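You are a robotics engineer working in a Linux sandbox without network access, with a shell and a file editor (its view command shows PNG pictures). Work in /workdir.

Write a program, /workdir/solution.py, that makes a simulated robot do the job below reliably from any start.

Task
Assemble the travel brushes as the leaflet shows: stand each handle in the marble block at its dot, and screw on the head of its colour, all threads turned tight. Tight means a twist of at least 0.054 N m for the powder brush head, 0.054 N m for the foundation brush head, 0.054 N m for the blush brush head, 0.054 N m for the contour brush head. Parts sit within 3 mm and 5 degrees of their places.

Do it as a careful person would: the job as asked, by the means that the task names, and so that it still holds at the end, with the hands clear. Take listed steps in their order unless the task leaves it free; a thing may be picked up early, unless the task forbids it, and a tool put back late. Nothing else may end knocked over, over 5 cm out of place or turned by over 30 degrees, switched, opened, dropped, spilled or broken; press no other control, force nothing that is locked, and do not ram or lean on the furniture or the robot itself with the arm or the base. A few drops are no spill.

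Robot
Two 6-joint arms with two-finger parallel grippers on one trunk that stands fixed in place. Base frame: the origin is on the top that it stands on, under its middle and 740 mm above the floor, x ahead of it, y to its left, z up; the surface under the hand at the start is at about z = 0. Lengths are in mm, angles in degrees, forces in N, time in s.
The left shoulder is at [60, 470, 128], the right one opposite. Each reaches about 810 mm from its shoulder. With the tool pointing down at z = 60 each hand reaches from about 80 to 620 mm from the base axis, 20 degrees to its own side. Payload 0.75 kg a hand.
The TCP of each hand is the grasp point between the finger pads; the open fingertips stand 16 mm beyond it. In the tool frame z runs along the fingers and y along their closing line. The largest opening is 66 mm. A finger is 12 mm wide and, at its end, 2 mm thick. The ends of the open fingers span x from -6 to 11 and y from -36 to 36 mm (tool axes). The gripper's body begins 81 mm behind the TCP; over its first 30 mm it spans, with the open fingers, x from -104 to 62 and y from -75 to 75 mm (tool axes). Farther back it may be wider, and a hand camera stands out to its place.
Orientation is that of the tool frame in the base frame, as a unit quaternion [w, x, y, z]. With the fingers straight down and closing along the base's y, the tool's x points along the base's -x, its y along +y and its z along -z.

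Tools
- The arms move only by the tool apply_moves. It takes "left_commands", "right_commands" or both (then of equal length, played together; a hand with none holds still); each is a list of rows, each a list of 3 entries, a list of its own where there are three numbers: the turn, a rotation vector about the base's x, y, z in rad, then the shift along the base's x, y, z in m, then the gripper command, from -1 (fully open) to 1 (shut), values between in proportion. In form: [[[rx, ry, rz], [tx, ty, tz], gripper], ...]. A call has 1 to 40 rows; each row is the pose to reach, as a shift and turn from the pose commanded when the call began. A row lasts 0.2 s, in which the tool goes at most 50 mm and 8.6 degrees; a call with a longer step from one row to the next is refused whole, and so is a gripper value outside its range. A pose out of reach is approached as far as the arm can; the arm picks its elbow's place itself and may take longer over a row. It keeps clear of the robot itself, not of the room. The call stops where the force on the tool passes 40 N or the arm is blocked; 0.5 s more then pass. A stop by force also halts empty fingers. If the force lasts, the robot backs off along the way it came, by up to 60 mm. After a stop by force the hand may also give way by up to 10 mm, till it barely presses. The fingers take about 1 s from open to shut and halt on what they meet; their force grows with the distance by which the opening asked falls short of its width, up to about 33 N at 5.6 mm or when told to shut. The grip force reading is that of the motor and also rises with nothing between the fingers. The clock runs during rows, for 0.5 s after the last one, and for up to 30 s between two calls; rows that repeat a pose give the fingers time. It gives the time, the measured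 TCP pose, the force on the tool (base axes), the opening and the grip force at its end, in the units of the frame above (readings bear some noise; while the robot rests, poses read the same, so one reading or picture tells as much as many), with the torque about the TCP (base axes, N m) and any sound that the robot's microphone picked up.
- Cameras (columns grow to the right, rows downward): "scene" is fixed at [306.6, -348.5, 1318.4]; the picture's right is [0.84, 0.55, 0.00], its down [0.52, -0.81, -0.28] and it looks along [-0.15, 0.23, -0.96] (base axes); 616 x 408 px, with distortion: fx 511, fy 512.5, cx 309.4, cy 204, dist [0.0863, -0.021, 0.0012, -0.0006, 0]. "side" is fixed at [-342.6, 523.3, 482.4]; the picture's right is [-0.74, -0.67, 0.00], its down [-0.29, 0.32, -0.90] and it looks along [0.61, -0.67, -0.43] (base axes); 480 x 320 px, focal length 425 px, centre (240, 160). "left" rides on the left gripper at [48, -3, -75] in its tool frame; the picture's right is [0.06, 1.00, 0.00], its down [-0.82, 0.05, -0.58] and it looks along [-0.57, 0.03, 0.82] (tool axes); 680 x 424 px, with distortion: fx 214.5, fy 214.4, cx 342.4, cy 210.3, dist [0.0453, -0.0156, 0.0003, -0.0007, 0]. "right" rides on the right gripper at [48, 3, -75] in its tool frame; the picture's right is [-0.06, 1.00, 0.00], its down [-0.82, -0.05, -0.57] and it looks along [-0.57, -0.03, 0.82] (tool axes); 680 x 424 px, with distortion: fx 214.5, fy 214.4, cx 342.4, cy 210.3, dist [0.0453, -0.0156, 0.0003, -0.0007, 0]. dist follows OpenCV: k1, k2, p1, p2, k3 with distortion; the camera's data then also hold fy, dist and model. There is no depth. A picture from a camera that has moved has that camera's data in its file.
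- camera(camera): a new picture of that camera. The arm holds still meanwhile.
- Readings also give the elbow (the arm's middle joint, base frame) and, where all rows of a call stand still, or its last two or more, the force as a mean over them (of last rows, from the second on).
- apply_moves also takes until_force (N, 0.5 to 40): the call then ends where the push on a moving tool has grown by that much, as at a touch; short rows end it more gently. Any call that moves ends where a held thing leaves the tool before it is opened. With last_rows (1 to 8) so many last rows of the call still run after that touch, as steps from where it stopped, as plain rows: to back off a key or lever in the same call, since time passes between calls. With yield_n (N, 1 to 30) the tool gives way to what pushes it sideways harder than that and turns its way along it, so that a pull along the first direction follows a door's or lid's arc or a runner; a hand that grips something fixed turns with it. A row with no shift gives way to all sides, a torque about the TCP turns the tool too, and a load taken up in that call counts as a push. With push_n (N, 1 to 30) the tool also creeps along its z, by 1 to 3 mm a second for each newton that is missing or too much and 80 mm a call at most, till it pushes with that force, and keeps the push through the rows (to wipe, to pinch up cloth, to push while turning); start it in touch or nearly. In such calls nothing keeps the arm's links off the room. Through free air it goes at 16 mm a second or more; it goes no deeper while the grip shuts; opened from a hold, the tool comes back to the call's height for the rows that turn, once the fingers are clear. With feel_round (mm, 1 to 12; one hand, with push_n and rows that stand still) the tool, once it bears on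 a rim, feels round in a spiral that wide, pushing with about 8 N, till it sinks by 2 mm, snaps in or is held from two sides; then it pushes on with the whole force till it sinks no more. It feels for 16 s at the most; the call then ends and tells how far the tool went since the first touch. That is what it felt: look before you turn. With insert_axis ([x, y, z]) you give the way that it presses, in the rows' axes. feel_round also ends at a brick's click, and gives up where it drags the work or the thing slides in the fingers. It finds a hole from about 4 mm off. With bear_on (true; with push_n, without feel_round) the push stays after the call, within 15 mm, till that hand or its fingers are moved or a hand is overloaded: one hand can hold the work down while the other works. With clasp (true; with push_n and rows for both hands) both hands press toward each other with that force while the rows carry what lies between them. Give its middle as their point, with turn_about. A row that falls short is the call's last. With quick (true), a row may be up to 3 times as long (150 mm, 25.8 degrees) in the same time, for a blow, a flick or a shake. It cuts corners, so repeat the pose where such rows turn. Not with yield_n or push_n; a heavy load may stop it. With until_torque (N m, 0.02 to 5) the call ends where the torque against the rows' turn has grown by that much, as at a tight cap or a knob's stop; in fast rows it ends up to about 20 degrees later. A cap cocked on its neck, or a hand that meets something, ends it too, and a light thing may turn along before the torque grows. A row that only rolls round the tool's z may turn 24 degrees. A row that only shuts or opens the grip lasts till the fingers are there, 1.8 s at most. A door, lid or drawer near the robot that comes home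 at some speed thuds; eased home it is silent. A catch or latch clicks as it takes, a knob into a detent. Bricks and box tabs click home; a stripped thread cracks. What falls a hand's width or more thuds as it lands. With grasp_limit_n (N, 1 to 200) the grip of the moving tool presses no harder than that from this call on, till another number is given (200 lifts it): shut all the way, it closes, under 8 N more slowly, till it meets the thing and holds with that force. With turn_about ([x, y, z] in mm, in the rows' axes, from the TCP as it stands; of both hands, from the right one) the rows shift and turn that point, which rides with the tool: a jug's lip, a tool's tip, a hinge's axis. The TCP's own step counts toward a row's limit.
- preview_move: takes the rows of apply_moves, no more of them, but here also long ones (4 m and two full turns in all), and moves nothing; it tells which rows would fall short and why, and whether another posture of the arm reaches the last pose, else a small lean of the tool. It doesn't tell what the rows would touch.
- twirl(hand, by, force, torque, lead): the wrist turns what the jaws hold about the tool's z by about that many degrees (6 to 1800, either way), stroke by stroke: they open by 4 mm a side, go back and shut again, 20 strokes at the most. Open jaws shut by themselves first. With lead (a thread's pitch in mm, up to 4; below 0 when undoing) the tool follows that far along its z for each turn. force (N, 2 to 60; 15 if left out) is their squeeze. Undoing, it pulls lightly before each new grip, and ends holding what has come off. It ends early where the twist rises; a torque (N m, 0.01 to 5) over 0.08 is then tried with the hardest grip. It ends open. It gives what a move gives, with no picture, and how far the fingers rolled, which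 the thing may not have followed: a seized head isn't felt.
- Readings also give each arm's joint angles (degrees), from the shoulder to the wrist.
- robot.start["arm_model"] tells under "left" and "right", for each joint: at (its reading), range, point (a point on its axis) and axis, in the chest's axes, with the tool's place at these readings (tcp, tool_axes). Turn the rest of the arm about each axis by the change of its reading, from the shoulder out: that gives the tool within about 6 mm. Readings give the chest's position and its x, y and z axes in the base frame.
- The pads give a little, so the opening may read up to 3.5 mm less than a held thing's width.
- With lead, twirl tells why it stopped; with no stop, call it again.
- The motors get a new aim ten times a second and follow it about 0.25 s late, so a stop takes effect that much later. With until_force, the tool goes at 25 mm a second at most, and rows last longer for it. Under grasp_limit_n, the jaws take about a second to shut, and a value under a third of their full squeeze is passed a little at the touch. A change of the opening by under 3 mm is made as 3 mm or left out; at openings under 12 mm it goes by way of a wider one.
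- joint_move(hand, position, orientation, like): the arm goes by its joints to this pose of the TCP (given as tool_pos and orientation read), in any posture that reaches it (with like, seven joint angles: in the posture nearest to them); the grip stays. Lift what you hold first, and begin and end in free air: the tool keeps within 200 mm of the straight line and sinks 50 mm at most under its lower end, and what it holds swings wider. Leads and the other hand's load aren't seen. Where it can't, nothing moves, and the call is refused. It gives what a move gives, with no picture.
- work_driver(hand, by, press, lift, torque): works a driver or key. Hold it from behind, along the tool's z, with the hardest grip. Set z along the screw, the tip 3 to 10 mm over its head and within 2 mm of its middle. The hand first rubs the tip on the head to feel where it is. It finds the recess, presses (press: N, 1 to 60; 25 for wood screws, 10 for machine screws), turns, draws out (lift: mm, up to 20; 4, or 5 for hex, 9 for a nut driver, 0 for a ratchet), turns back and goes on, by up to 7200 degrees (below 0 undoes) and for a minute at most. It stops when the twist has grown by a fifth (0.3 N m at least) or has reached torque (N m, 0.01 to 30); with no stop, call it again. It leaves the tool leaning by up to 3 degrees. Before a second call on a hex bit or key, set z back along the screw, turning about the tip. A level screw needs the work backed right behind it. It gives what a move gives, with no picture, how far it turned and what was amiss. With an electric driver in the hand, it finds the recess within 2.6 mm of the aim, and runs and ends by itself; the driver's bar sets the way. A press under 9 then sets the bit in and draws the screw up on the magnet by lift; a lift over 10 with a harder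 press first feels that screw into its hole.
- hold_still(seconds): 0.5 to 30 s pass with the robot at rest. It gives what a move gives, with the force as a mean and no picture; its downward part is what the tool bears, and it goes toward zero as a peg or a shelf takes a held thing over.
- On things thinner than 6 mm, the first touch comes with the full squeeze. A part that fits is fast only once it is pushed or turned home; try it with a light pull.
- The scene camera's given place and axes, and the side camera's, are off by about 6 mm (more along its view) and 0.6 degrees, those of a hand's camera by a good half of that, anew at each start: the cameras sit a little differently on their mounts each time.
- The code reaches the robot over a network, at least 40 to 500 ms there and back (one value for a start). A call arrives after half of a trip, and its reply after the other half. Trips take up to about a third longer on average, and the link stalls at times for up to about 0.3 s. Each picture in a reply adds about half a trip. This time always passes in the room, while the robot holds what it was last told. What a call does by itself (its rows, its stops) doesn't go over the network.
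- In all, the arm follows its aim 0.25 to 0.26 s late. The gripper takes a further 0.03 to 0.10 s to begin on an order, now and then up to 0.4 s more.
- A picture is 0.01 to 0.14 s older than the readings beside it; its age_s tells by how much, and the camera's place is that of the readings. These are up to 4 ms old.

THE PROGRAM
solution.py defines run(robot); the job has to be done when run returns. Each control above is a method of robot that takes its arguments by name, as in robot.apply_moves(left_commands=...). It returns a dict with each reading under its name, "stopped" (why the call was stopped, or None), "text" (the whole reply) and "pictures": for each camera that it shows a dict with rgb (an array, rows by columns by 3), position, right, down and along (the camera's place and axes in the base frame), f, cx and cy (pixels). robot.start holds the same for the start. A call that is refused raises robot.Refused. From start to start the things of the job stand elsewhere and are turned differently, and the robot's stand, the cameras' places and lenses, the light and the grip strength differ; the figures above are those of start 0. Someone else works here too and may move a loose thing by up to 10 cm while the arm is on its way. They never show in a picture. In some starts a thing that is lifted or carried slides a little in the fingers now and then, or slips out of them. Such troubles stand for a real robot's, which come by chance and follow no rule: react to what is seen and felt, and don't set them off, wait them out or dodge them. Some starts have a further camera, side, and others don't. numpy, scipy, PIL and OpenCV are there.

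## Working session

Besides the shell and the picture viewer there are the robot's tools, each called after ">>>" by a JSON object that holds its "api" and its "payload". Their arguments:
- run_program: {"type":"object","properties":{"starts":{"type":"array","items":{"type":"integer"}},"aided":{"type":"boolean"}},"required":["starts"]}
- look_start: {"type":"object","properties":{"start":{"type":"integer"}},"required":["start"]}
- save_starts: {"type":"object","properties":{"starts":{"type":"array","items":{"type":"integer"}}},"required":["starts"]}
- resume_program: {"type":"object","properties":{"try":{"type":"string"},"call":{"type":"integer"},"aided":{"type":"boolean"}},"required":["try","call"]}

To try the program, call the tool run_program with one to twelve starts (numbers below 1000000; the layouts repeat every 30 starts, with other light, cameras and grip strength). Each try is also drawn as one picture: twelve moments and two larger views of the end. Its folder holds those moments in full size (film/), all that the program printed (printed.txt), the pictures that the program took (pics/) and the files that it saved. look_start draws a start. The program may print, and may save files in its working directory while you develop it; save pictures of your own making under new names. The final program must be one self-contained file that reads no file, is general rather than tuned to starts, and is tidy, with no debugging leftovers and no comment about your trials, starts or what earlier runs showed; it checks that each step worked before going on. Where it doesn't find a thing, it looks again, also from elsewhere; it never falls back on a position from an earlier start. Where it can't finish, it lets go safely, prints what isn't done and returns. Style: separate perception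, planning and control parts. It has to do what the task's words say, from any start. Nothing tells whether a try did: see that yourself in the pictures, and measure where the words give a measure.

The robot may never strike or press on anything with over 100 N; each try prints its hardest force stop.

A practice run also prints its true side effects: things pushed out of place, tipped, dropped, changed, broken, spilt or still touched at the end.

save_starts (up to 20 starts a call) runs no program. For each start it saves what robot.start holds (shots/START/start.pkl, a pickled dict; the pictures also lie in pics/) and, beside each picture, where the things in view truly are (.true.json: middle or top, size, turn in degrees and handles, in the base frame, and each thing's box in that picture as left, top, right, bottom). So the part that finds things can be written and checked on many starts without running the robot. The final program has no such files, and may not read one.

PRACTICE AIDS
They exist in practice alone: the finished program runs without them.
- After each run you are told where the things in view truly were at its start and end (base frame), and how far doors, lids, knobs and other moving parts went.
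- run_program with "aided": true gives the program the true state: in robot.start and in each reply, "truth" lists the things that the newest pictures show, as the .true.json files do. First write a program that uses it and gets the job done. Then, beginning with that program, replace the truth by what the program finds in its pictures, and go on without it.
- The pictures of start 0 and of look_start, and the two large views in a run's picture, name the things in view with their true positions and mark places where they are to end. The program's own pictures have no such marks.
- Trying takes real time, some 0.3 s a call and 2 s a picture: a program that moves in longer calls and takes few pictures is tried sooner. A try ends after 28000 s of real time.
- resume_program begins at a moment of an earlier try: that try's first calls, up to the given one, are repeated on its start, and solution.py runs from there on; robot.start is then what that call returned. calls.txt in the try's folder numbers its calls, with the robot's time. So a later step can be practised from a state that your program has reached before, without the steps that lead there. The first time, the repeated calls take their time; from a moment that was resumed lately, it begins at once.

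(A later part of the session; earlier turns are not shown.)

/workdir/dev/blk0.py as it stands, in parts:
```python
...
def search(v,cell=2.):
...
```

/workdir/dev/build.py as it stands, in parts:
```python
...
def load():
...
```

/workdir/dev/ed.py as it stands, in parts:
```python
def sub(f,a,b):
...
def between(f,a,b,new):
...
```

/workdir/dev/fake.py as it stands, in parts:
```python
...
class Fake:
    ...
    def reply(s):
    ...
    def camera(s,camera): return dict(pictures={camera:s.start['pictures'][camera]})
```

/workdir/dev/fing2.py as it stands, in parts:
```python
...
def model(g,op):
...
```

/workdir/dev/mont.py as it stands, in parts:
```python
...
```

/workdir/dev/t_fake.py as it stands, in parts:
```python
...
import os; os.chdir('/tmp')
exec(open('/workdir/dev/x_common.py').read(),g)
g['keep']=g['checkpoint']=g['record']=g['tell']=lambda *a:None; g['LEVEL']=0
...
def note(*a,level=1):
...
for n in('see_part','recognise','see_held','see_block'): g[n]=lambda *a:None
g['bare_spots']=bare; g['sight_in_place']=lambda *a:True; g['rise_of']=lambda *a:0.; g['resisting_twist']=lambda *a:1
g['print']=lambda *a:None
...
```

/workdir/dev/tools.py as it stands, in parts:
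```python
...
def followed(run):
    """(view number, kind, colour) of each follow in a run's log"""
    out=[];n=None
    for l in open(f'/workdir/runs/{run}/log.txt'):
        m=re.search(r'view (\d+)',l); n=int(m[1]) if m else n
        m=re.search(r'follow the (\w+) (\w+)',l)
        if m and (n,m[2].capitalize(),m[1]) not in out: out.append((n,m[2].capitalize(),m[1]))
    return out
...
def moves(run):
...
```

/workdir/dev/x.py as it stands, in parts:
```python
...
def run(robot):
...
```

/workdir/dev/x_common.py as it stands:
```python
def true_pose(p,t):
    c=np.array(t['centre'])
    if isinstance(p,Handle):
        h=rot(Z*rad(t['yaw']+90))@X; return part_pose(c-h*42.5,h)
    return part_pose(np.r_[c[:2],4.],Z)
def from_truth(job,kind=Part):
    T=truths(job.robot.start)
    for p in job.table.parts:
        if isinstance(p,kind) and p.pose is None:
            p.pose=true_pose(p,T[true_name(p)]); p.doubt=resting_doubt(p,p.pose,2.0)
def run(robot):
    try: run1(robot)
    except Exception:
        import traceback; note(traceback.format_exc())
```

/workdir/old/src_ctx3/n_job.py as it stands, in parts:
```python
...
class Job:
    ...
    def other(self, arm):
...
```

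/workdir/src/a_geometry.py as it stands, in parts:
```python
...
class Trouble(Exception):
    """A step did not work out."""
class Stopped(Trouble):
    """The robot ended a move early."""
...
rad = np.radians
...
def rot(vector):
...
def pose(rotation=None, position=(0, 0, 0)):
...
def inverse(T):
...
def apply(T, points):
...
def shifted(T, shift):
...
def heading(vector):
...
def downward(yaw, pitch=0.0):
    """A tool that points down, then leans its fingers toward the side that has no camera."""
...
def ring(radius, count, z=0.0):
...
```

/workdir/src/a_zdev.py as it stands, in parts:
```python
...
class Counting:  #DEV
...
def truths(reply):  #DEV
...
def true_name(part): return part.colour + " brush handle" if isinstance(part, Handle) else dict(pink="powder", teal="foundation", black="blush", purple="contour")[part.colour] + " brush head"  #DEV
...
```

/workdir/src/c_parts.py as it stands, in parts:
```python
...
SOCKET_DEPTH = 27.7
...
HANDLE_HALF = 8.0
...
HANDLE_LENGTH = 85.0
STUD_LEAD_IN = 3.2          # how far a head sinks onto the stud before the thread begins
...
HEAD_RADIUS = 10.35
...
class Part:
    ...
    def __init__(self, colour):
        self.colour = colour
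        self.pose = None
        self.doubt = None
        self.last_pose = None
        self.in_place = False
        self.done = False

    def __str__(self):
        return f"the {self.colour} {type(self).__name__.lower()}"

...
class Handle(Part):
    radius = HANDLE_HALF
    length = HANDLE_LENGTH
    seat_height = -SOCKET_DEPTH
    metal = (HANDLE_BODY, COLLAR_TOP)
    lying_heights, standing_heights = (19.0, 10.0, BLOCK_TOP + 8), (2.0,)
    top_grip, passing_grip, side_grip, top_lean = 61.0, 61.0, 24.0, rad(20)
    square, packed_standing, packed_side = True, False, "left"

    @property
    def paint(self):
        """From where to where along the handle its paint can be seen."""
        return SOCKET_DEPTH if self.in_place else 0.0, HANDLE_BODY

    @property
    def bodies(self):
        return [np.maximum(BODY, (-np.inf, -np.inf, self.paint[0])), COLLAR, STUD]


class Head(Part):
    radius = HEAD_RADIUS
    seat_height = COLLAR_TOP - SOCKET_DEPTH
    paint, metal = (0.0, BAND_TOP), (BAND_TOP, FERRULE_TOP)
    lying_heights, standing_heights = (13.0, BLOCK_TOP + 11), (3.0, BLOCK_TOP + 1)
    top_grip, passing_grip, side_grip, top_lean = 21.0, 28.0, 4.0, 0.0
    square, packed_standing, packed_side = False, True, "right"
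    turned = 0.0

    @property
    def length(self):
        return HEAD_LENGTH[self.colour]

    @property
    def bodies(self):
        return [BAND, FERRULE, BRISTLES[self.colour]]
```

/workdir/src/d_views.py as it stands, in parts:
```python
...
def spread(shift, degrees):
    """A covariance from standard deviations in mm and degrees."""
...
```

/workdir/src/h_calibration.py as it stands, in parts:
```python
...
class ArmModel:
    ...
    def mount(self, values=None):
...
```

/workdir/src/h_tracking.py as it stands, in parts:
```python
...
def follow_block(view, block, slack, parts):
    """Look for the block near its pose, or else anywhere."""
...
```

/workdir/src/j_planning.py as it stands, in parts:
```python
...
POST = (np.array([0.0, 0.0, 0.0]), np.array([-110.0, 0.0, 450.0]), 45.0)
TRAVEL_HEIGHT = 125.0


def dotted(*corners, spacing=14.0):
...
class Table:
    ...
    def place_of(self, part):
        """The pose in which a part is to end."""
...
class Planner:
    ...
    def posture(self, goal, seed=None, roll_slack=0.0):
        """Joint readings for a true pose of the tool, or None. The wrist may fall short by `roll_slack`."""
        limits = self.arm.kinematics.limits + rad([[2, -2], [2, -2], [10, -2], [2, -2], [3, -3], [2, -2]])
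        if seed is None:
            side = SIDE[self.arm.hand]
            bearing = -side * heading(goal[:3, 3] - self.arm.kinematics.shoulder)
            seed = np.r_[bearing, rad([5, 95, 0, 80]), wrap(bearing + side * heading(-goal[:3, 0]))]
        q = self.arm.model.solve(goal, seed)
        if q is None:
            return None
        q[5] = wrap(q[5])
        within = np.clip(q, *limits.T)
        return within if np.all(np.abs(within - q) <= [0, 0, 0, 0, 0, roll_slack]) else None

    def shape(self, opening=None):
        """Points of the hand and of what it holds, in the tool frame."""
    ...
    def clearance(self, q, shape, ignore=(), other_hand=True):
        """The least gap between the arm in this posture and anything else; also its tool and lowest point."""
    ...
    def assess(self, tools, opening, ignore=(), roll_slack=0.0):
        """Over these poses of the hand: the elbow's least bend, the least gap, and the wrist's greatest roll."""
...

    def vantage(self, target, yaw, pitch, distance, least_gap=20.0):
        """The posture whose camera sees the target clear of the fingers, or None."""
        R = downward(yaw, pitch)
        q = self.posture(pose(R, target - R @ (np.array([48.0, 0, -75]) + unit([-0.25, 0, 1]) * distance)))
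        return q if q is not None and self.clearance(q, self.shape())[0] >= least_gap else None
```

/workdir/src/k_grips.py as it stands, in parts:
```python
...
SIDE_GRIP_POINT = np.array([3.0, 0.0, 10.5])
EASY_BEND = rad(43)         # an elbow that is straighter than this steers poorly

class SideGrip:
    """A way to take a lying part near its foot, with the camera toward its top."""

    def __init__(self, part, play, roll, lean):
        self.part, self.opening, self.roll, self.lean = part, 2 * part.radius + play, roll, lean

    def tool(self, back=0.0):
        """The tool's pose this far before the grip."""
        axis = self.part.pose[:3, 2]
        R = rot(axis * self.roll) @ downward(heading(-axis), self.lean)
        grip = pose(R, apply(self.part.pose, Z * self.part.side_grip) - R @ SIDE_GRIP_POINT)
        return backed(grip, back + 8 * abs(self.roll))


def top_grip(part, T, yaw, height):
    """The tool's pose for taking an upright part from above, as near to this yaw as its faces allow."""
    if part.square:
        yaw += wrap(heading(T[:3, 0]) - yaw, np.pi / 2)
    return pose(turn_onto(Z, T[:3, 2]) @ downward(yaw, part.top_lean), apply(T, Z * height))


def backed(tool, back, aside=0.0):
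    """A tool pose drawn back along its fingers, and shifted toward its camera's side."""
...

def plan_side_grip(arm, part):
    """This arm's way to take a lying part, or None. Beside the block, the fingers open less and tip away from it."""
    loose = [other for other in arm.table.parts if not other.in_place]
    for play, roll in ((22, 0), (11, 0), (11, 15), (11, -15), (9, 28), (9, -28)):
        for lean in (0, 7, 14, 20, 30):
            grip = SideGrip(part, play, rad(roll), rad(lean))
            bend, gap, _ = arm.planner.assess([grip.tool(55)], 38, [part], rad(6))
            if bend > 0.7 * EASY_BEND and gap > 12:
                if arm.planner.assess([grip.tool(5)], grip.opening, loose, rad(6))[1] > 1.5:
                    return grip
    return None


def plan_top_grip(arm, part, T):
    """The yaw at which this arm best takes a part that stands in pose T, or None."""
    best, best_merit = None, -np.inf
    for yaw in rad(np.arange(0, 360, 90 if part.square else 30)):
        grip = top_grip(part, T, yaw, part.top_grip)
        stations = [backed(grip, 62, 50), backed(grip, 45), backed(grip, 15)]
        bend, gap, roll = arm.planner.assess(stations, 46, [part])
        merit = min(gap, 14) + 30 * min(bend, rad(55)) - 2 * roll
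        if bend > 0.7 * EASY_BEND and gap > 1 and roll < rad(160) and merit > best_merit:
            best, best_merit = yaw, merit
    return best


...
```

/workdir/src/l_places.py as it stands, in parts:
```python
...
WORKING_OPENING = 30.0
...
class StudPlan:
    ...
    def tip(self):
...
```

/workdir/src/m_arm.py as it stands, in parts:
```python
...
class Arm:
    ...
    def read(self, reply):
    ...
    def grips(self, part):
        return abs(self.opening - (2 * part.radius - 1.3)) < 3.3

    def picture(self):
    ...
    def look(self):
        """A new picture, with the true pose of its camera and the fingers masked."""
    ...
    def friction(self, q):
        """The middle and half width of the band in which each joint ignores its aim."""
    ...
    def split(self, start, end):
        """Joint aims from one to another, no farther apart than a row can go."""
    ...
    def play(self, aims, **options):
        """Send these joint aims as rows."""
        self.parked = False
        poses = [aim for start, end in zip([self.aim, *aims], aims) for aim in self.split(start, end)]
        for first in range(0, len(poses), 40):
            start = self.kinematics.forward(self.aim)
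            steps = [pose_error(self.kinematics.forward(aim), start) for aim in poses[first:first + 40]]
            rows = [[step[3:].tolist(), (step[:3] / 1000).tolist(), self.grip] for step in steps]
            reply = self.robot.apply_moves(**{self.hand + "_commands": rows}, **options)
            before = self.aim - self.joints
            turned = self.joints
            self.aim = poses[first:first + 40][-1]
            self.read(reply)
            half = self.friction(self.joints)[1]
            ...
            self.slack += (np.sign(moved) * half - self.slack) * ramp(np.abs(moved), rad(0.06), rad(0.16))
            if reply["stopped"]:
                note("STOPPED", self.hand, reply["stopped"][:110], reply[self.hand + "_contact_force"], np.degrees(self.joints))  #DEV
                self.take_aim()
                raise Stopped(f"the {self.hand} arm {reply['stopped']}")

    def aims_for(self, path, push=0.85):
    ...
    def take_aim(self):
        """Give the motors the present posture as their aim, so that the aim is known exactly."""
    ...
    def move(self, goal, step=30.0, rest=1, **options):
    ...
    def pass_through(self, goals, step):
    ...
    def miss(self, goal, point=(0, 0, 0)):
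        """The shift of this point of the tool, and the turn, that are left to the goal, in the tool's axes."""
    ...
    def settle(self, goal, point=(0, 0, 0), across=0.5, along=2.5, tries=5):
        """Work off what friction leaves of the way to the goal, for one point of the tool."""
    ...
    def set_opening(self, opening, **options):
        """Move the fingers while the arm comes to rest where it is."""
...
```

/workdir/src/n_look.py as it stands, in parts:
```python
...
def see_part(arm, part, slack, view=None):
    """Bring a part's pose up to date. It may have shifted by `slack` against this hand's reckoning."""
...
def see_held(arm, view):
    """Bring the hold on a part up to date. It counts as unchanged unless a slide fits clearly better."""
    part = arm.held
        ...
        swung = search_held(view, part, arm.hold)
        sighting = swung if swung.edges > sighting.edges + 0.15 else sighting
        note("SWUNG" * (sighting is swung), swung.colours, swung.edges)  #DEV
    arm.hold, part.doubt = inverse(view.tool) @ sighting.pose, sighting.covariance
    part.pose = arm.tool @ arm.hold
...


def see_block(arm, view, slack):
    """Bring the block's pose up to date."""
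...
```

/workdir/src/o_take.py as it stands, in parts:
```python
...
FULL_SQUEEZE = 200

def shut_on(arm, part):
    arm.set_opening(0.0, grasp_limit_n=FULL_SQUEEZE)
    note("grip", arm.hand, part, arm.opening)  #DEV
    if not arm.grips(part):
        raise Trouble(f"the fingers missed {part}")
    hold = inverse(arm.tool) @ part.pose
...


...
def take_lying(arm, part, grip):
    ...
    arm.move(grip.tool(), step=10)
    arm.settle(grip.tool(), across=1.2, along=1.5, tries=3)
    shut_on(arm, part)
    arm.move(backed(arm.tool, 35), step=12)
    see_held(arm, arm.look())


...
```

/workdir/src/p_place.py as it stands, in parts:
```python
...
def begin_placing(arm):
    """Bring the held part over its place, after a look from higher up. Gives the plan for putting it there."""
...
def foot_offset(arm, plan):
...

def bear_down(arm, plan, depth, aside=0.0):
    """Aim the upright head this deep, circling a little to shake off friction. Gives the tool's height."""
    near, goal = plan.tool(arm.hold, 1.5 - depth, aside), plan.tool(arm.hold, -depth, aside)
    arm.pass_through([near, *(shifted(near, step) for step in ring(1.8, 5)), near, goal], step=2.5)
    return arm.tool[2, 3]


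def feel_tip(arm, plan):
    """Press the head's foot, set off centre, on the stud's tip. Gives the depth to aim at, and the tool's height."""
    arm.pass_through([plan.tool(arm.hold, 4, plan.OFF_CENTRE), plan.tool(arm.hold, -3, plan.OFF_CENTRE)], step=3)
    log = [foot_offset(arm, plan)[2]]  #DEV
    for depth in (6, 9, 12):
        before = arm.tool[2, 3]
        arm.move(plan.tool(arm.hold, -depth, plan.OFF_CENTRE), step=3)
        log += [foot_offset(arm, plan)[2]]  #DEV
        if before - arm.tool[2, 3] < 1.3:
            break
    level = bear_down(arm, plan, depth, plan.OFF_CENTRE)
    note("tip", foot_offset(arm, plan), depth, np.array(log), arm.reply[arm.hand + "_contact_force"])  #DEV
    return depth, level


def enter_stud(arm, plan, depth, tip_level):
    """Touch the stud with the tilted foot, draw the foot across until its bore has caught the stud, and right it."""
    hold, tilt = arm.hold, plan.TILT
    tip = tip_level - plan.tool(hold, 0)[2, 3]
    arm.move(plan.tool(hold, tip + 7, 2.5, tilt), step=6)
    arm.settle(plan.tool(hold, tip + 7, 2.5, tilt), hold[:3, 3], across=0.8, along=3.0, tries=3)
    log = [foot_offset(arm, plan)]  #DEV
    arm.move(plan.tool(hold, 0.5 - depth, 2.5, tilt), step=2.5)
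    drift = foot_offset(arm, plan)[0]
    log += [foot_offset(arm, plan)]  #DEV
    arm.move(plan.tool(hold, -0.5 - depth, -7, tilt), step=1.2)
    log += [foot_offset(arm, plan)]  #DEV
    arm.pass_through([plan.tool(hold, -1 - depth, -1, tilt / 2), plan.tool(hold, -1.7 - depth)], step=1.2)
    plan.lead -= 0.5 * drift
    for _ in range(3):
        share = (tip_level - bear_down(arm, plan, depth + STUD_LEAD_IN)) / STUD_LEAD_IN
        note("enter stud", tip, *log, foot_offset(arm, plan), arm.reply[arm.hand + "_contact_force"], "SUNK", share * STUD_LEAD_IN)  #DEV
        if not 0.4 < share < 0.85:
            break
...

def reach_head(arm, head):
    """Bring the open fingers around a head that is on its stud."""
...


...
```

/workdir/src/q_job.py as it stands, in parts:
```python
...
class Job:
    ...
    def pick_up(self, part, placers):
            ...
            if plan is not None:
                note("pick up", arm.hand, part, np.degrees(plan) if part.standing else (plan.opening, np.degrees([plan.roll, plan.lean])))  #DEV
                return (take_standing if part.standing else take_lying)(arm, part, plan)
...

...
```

View /workdir/view/m.png

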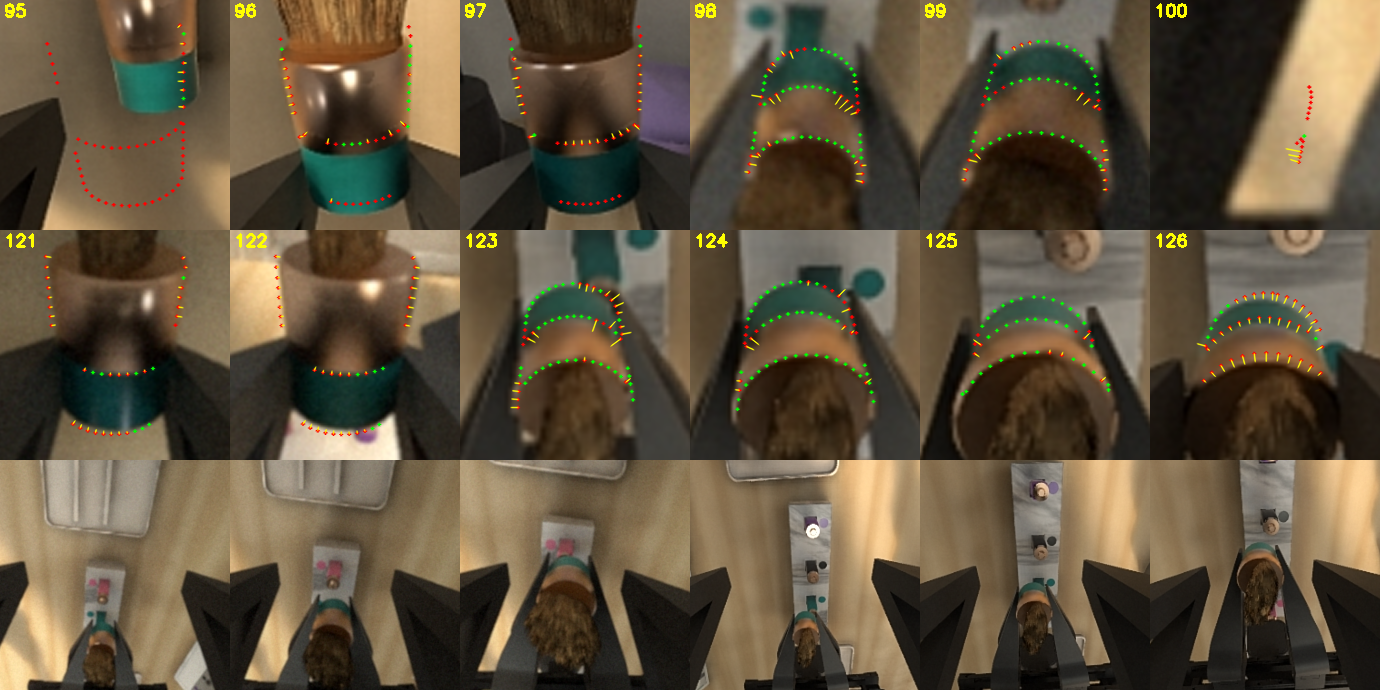

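```bash
cd /workdir; cd dev; python3 - <<'E'
from tools import *
import os
mx=[]
for r in sorted(glob.glob('/workdir/runs/02[689]_*')):
    r=os.path.basename(r)
    if r in('029_start58',): continue
    for d in moves(r): mx.append(np.abs(np.degrees(d['aim']-d['reached'])))
mx=np.array(mx); print('aim-reached max',mx.max(0),np.percentile(mx.max(1),[50,99,99.9]))
from collections import defaultdict
G=defaultdict(list); first=[]; last=[]
for r in sorted(glob.glob('/workdir/runs/02[6-9]_*')):
    L=open(r+'/log.txt').read().splitlines(); mode=None; nud=[]
    for l in L:
        if ' pick up ' in l: mode='pick'; nud=[]; kind=l.split()[6]
        if ' nudge ' in l and mode=='pick': nud.append([[float(y) for y in x.split()] for x in re.findall(r'\[(.*?)\]',l)])
        m=re.search(r' grip (\w+) the \w+ (\w+) ([\d.]+)',l)
        if m:
            G[m[2],mode].append(float(m[3]))
            if mode=='pick' and m[2]=='handle' and m[1]=='left': first.append(nud[0][0][2] if nud else 0); last.append(nud[-1][1][2] if nud else 0)
            mode='pass'
        if ' stroke ' in l: G['turn'].append(float(l.split()[-1]))
for k,v in G.items(): print(k,len(v),np.percentile(v,[0,2,50,98,100]))
print('first miss z',np.percentile(first,[0,5,25,50,75,95,100]),'last',np.percentile(last,[0,5,25,50,75,95,100]))
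E
```

```text
aim-reached max [1.78 4.15 5.73 3.06 6.17 7.83] [0.8  2.86 5.45]
('handle', 'pick') 140 [14.7 14.7 14.9 15.1 15.1]
('handle', 'pass') 128 [14.7 14.7 14.9 15.1 15.2]
('head', 'pick') 161 [17.3  17.66 18.5  18.9  21.6 ]
turn 508 [17.8 18.4 18.9 19.2 19.7]
('head', 'pass') 3 [20.   20.2  25.1  31.82 32.1 ]
first miss z [-0.57  0.    0.    0.38  1.52  2.29  3.75] last [-1.45 -1.09 -0.11  0.    0.    0.56  2.2 ]
```

```bash
cd /workdir; cat > /tmp/e.py <<'E'
import sys; sys.path.insert(0,'/workdir/dev')
from ed import *
# resync
sub('m_arm.py','''            if reply["stopped"]:
                note("STOPPED", self.hand, reply["stopped"][:110], reply[self.hand + "_contact_force"], np.degrees(self.joints))  #DEV
                self.take_aim()
                raise Stopped(f"the {self.hand} arm {reply['stopped']}")
''','''            if reply["stopped"] or np.abs(self.aim - self.joints).max() > rad(12):
                note("STOPPED", self.hand, (reply["stopped"] or reply["text"])[:110], reply[self.hand + "_contact_force"], np.degrees(self.joints))  #DEV
                for arm in (self, self.other):      # a stop resets the aims of both arms
                    arm.read(reply)
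                    arm.take_aim()
                raise Stopped(f"the {self.hand} arm {reply['stopped'] or 'fell short'}")
''')
sub('m_arm.py','''        return abs(self.opening - (2 * part.radius - 1.3)) < 3.3
''','''        return -4.7 < self.opening - 2 * part.radius < 0.8
''')
# bend
sub('j_planning.py','''        limits = self.arm.kinematics.limits + rad([[2, -2], [2, -2], [10, -2], [2, -2], [3, -3], [2, -2]])
''','''        limits = self.arm.kinematics.limits + rad([2, 2, 2, 2, 3, 2])[:, None] * [1, -1]
        limits[2, 0] = LEAST_BEND
''')
sub('j_planning.py','''TRAVEL_HEIGHT = 125.0
''','''TRAVEL_HEIGHT = 125.0
LEAST_BEND = rad(22)        # an elbow that is straighter than this may not follow its rows
''')
sub('j_planning.py','''        return q if q is not None and self.clearance(q, self.shape())[0] >= least_gap else None
''','''        fit = q is not None and q[2] > LEAST_BEND + rad(8) and self.clearance(q, self.shape())[0] >= 20.0
        return q if fit else None
''')
sub('j_planning.py','def vantage(self, target, yaw, pitch, distance, least_gap=20.0):','def vantage(self, target, yaw, pitch, distance):')
# swung
sub('n_look.py','''        sighting = swung if swung.edges > sighting.edges + 0.15 else sighting
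        note("SWUNG" * (sighting is swung), swung.colours, swung.edges)  #DEV
''','''        pads = apply(view.tool, SIDE_GRIP_POINT)
        slide = np.linalg.norm(apply(swung.pose @ inverse(part.pose), pads) - pads)
        note("SWUNG" * (swung.edges > sighting.edges + 0.12 + 0.015 * slide) or "unswung", sighting.edges, swung.edges, slide)  #DEV
        sighting = swung if swung.edges > sighting.edges + 0.12 + 0.015 * slide else sighting
''')
sub('c_parts.py','top_grip, passing_grip, side_grip, top_lean = 21.0, 28.0, 4.0, 0.0','top_grip, passing_grip, side_grip, top_lean = 21.0, 33.0, 4.0, 0.0')
sub('c_parts.py','''    radius = HANDLE_HALF
''','''    radius, foot_width = HANDLE_HALF, 16.0
''')
sub('c_parts.py','''    radius = HEAD_RADIUS
''','''    radius, foot_width = HEAD_RADIUS, 19.5
''')
sub('c_parts.py','''        self.done = False

    def __str__''','''        self.done = False
        self.missed_grips = 0

    def __str__''')
# side grips
between('k_grips.py','class SideGrip:','def top_grip(','''class SideGrip:
    """A way to take a lying part near its foot, with the camera toward its top.

    With `hug` (1 or -1) the finger on that side grazes the part, so as to get in between it and a thing beside it.
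    """

    def __init__(self, part, hug, roll, lean):
        self.part, self.hug, self.roll, self.lean = part, hug, roll, lean
        self.opening = 2 * part.radius + (12 if hug else 22)

    def tool(self, back=0.0):
        """The tool's pose this far before the grip."""
        axis = self.part.pose[:3, 2]
        R = downward(heading(-axis), self.lean) @ rot(X * self.hug * self.roll)
        point = SIDE_GRIP_POINT + Y * self.hug * (self.opening - self.part.foot_width) / 2 + Z * 6 * self.roll
        return backed(pose(R, apply(self.part.pose, Z * self.part.side_grip) - R @ point), back)


''')
between('k_grips.py','def plan_side_grip(','def plan_top_grip(','''def plan_side_grip(arm, part):
    """This arm's way to take a lying part, or None. After each missed grip, it is another way."""
    loose = [other for other in arm.table.parts if not other.in_place]

    def is_clear(grip):
        bend, gap, _ = arm.planner.assess([grip.tool(55)], 38, [part], rad(6))
        return bend > 0.7 * EASY_BEND and gap > 12 and arm.planner.assess([grip.tool(6)], grip.opening, loose, rad(6))[1] > 1

    ways = []
    for hug in (0, 1, -1):
        grips = (SideGrip(part, hug, rad(roll), rad(lean))
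                 for roll in ((0, 14, 28) if hug else (0,)) for lean in (0, 7, 14, 20, 30))
        ways += islice(filter(is_clear, grips), 1)
        if len(ways) > part.missed_grips:
            break
    return ways[part.missed_grips % len(ways)] if ways else None


''')
sub('o_take.py','''def shut_on(arm, part):
    arm.set_opening(0.0, grasp_limit_n=FULL_SQUEEZE)
    note("grip", arm.hand, part, arm.opening)  #DEV
    if not arm.grips(part):
''','''def shut_on(arm, part, widest=np.inf):
    arm.set_opening(0.0, grasp_limit_n=FULL_SQUEEZE)
    note("grip", arm.hand, part, arm.opening)  #DEV
    if not arm.grips(part) or arm.opening > widest:
        part.missed_grips += 1
''')
sub('o_take.py','''    arm.settle(grip.tool(), across=1.2, along=1.5, tries=3)
    shut_on(arm, part)
''','''    if arm.miss(grip.tool())[2] < 4.5:      # else the fingertips have met something
        arm.settle(grip.tool(), across=1.2, along=1.5, tries=2)
    shut_on(arm, part, part.foot_width)
''')
sub('q_job.py','(plan.opening, np.degrees([plan.roll, plan.lean]))','(plan.hug, np.degrees([plan.roll, plan.lean]))')
# visual sink
between('p_place.py','def bear_down(','def reach_head(','''def bear_down(arm, plan, depth, aside=0.0):
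    """Aim the upright head this deep, circling a little to shake off friction.

    Gives how high its foot is then seen over the stud's tip. The readings won't do for that, as the arm flexes.
    """
    near, goal = plan.tool(arm.hold, 1.5 - depth, aside), plan.tool(arm.hold, -depth, aside)
    arm.pass_through([near, *(shifted(near, step) for step in ring(1.8, 5)), near, goal], step=2.5)
    view = arm.look()
    fit = follow_block(view, arm.table.block, 3.0, arm.table.parts)
    block = arm.table.block if fit is None else fit.pose
    return apply(inverse(block) @ view.tool, arm.hold[:3, 3])[2] - (HANDLE_LENGTH - SOCKET_DEPTH)


def feel_tip(arm, plan):
    """Press the head's foot, set off centre, on the stud's tip.

    Gives the depth to aim at for that, and the foot's height there as it is read and as it is seen.
    """
    arm.pass_through([plan.tool(arm.hold, 4, plan.OFF_CENTRE), plan.tool(arm.hold, -3, plan.OFF_CENTRE)], step=3)
    log = [foot_offset(arm, plan)[2]]  #DEV
    for depth in (6, 9, 12):
        before = arm.tool[2, 3]
        arm.move(plan.tool(arm.hold, -depth, plan.OFF_CENTRE), step=3)
        log += [foot_offset(arm, plan)[2]]  #DEV
        if before - arm.tool[2, 3] < 1.3:
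            break
    seen = bear_down(arm, plan, depth, plan.OFF_CENTRE)
    note("tip", foot_offset(arm, plan), depth, np.array(log), arm.reply[arm.hand + "_contact_force"], "SEEN", seen)  #DEV
    return depth, foot_offset(arm, plan)[2], seen


def enter_stud(arm, plan, depth, tip_read, tip_seen):
    """Touch the stud with the tilted foot, draw the foot across until its bore has caught the stud, and right it."""
    hold, tilt = arm.hold, plan.TILT
    arm.move(plan.tool(hold, tip_read + 7, 2.5, tilt), step=6)
    arm.settle(plan.tool(hold, tip_read + 7, 2.5, tilt), hold[:3, 3], across=0.8, along=3.0, tries=3)
    log = [foot_offset(arm, plan)]  #DEV
    arm.move(plan.tool(hold, 0.5 - depth, 2.5, tilt), step=2.5)
    drift = foot_offset(arm, plan)[0]
    log += [foot_offset(arm, plan)]  #DEV
    arm.move(plan.tool(hold, -0.5 - depth, -7, tilt), step=1.2)
    log += [foot_offset(arm, plan)]  #DEV
    arm.pass_through([plan.tool(hold, -1 - depth, -1, tilt / 2), plan.tool(hold, -1.7 - depth)], step=1.2)
    plan.lead -= 0.5 * drift
    for _ in range(3):
        share = (tip_seen - bear_down(arm, plan, depth + STUD_LEAD_IN)) / STUD_LEAD_IN
        note("enter stud", tip_read, *log, foot_offset(arm, plan), arm.reply[arm.hand + "_contact_force"], "READ", tip_read - foot_offset(arm, plan)[2], "SUNK", share * STUD_LEAD_IN)  #DEV
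        if not 0.4 < share < 0.85:
            break
    return share > 0.72


def set_head(arm, head):
    plan = begin_placing(arm)
    for _ in range(6):
        depth, tip_read, tip_seen = feel_tip(arm, plan)
        felt = arm.hold
        arm.pass_through([plan.tool(arm.hold, 8, 4.0), backed(plan.tool(arm.hold, 14), 0, -12)], step=6)
        if abs(tip_seen) > 2.5:
            slide_hold(arm, 0.8 * tip_seen)
        view = arm.look()
        see_held(arm, view)
        see_block(arm, view, 1.5)
        plan.handle.doubt = spread([0.6, 0.6, 0.3], [0.4, 0.4, 2.0])
        see_part(arm, plan.handle, 0.1, view)
        change = arm.hold[2, 3] - felt[2, 3]
        if abs(change) < 1.5 and enter_stud(arm, plan, depth, tip_read - change, tip_seen - change):
            head.in_place, head.turned = True, 0.0
            arm.set_opening(WORKING_OPENING)
            arm.held, head.pose = None, arm.table.place_of(head)
            return
    raise Trouble(f"{head} does not go onto its stud")


def slide_hold(arm, farther):
    """The held part is this much farther out than thought: along the line of sight, where pictures tell little."""
    ray = arm.hold[:3, 3] - arm.model.mount()[:3, 3]
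    arm.hold = shifted(arm.hold, ray * farther / ray[2])


''')
E
python3 /tmp/e.py; grep -n "least_gap" src/*.py; python3 - <<'E'
import pickle,numpy as np
s=pickle.load(open('/workdir/shots/0/start.pkl','rb')); print(s['arm_model']['left']['range'])
E
grep -n "def mount" -A6 src/h_calibration.py
```

```text
[[-175.0, 175.0], [-104.0, 70.0], [0.0, 0.0], [2.0, 178.0], [-175.0, 175.0], [-105.0, 126.0], [-175.0, 175.0]]
39:    def mount(self, values=None):
40-        return twist((self.values if values is None else values)[9:]) @ self.seat
41-
42-    def solve(self, goal, seed):
43-        """The joint readings at which the tool is truly at the goal, or None."""
44-        true = self.kinematics.solve(goal, seed + self.correction(seed))
45-        return None if true is None else true - self.correction(true - self.values[:6])
```

```bash
cd /workdir; grep -h -B2 -E "^[0-9]+ +hold SLID" runs/02[6-9]_*/log.txt | grep -A1 "follow the .* head" | grep -v "^--" | paste - - - 2>/dev/null | grep "hold SLID" | sed -E 's/ +/ /g; s/ at \[[^]]*\] sd \[[^]]*\]//g; s/follow the //g' | cut -c1-220 | head -20
cat > dev/exp14.py <<'E'
_enter=enter_stud; _tries={}; _rng=np.random.default_rng(int(1e3*abs(np.sin(__import__('time').time()))))
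def enter_stud(arm,plan,*a):
    k=_tries[arm.held.colour]=_tries.get(arm.held.colour,0)+1
    lead=plan.lead
    if k==1: plan.lead+=_rng.choice([-1,1])*_rng.uniform(1.5,3.2)
    r=_enter(arm,plan,*a)
    if k==1: plan.lead=lead
    T=truths(arm.robot.camera(camera=arm.hand)).get(true_name(arm.held))
    if T:
        z=T['foot_top_z'][0]; note('ENTERED? mine',r,'true',z<91.6,z)
        if z!=91: r=z<91
    return r
def run1(robot): Job(Counting(robot)).run()
E
cd dev; python3 t_fake.py 28 2>&1 | tail -3 | cut -c1-200
```

```text
429 teal head 0.76/0.76 raw [ 0.71 0.96 -1.02 -0.02 0.15 0.02]	429 teal head 0.76/1.00 raw [-0.02 -0.07 1.6 -0.11 0.1 0.01]	429 hold SLID [-1.15 -0.02 20.6 ] [ -0.12 -0.05 -57.3 ] 1.0
462 teal head 0.00/0.38 raw [-0.44 -0.61 0.74 -0.16 0.09 -0.01]	462 teal head 0.00/1.00 raw [-1.07 -1.7 2.57 -3.71 2.16 -0. ]	462 hold SLID [ 0.6 0.02 18.19] [ -4.32 -0.13 -57.14] 1.0
701 purple head 0.62/0.52 raw [ 2.05 0.97 -2.64 0.01 -0.07 -0.01]	701 purple head 0.64/1.00 raw [-0.23 -0.16 2.66 -0.31 0.86 -0. ]	701 hold SLID [ 0.57 -0.06 18. ] [ -1.22 -0.12 -57.29] 1.0
977 purple head 0.63/0.76 raw [-1.94 -0.11 -2.83 0.04 0.14 0.01]	977 purple head 0.69/0.93 raw [-1.3 -0.01 -0.1 -0.06 1.98 -0.02]	977 hold SLID [-3.46 -0.04 21.74] [ 2.89 0.56 -57.22] 0.93
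1542 black head 0.22/0.23 raw [-0.6 -0.85 1.14 -0.01 -0.05 0. ]	1542 black head 0.60/1.00 raw [ 0.44 0.73 2.63 -0.56 0.37 0. ]	1542 hold SLID [-0.9 -0.04 19.59] [ -0.58 0.1 -57.3 ] 1.0
675 purple head 0.80/0.79 raw [ 0.54 0.22 -0.56 0.1 0.02 -0.01]	675 purple head 0.79/0.97 raw [-0.06 -0.03 1.45 0.44 -0.58 -0.01]	675 hold SLID [-0.16 -0.13 18.85] [ 0.37 -0.18 -57.3 ] 0.97
711 purple head 0.66/0.71 raw [ 0.09 0.03 -0.36 0.04 -0.19 -0.02]	711 purple head 0.71/0.86 raw [ 0.23 -0.02 -0.02 -0.12 -0.95 -0.04]	711 hold SLID [-1.56 0.1 19.18] [ 0.83 -0.11 -57.29] 0.86
484 teal head 0.61/0.62 raw [ 0.79 1.26 -1.53 -0.01 0.04 0.01]	484 teal head 0.60/0.96 raw [ 0.14 0.31 0.96 -0.36 0.1 0.02]	484 hold SLID [-0.38 0.01 18.41] [ -0.44 -0.08 -57.3 ] 0.96
972 black head 0.26/0.59 raw [ 0.75 0.35 -0.74 -0.01 0.06 -0.01]	972 black head 0.40/0.89 raw [-0.26 -0.15 1.27 -0.46 0.8 0. ]	972 hold SLID [ 0.29 -0.09 17.78] [ -2.18 -0.08 -57.26] 0.89
552 pink head 0.76/0.81 raw [ 0.04 0.06 -0.07 -0.01 -0.07 0.02]	552 pink head 0.77/0.96 raw [-0.03 0.05 0.44 0.24 -0.46 0.02]	552 hold SLID [-0.25 0.02 19.66] [ 0.69 -0.02 -57.3 ] 0.96
751 purple head 0.81/0.73 raw [-0.39 -0.07 -0.63 -0.02 0.08 -0. ]	751 purple head 0.82/0.85 raw [-0.43 -0.01 -0.2 0.02 0.57 0.02]	751 hold SLID [ 0.3 0.04 25.87] [ 0.76 0.23 -57.29] 0.85
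600 pink head 0.74/0.63 raw [ 1.81 0.89 -2.14 0.05 -0.05 -0. ]	600 pink head 0.74/0.89 raw [-0.04 0.09 2.2 -0.46 0.69 0.01]	600 hold SLID [-0.75 -0.12 18.15] [ -0.06 0.01 -57.3 ] 0.89
577 teal head 0.55/0.27 raw [ 1.34 1.96 -2.72 0.08 -0.08 0.03]	577 teal head 0.71/0.79 raw [ 0.19 0.42 1.79 -0.87 0.43 0.02]	577 hold SLID [-0.15 0.12 19.66] [ -1.17 -0.01 -57.29] 0.79
1113 black head 0.72/0.66 raw [ 1.06 0.5 -1.09 -0.02 0.04 0.01]	1113 black head 0.72/0.80 raw [ 0.26 0.16 0.77 -0.05 0.04 0. ]	1113 hold SLID [-1.03 0.07 20.14] [ -0.19 0.05 -57.3 ] 0.8
572 pink head 0.78/0.77 raw [ 1.78 0.81 -1.96 0.03 0.02 -0.01]	572 pink head 0.78/0.93 raw [ 0.31 0.16 1.56 0.14 -0.42 0. ]	572 hold SLID [-0.71 -0.04 19.69] [ 0.81 0.06 -57.29] 0.93
699 purple head 0.63/0.70 raw [ 2.56 1.24 -3.11 -0.01 -0.04 -0.01]	699 purple head 0.62/1.00 raw [ 0.43 0.26 1.7 -0.11 0.13 0. ]	699 hold SLID [-0.12 -0.01 18.96] [ -0.7 0.04 -57.3 ] 1.0
859 black head 0.57/0.69 raw [ 2.23 3.28 -4.49 0.11 0. 0.01]	859 black head 0.53/0.97 raw [0.45 0.76 2. 0.08 0.06 0. ]	859 hold SLID [-1.48 0.1 21.19] [ -0.1 -0.18 -57.3 ] 0.97
898 black head 0.08/0.48 raw [-1.98 -1.31 -2.73 -0.02 0. 0. ]	898 black head 0.14/0.75 raw [-0.62 -0.46 0.68 0.32 -0.55 -0. ]	898 hold SLID [-1.31 0.22 22.33] [ -0.79 -0.13 -57.29] 0.75
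516 teal head 0.72/0.63 raw [ 0.24 0.43 -0.77 0.13 -0.09 0. ]	516 teal head 0.73/0.97 raw [ 0.26 0.43 -0.03 1.4 -0.78 0.02]	516 hold SLID [-0.71 0.1 19.82] [ 1.29 0.06 -57.29] 0.97
674 purple head 0.85/0.40 raw [-1.83 -0.93 2.41 -0. -0.09 0.02]	674 purple head 0.85/0.85 raw [-0.78 -0.46 -0.21 0.31 -0.57 0.02]	674 hold SLID [ 1.24 -0.07 19.9 ] [ 0.62 0.01 -57.3 ] 0.85
    return view.outline_mask([hull for part in nearer for hull in part_hulls(part)], 4)
           ^^^^^^^^^^^^^^^^^
AttributeError: 'NoneType' object has no attribute 'outline_mask'
```

```bash
cd /workdir; sed -i "s/^g\['bare_spots'\]=bare;/_bd=g['bear_down']; g['bear_down']=lambda arm,plan,depth,aside=0.:0. if aside else -3.2\ng['bare_spots']=bare;/" dev/t_fake.py; cd dev; python3 t_fake.py 28 29 17 2>&1 | grep -v "put down" | cut -c1-200; cd ..; cat dev/x_common.py dev/exp14.py > dev/x.py; python3 dev/build.py dev/x.py
```

```text
28 sim 873 cpu 18 True [107, 38] l-90 [107, 44] r90 [78, 0] l90 [85, 23] l90 [99, 0] l-90 [101, 0] l-90 [87, 0] l90 [92, 0] l90
29 sim 685 cpu 10 True [77, 79] r90 [93, 55] r90 [0, 112] r90 [53, 97] r90 [56, 63] r90 [76, 28] l90 [0, 98] r90 [0, 83] r90
17 sim 772 cpu 13 True [81, 68] r90 [72, 88] r90 [91, 0] l-90 [62, 35] l90 [67, 51] r90 [53, 75] r90 [82, 0] l-90 [72, 0] l90
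```

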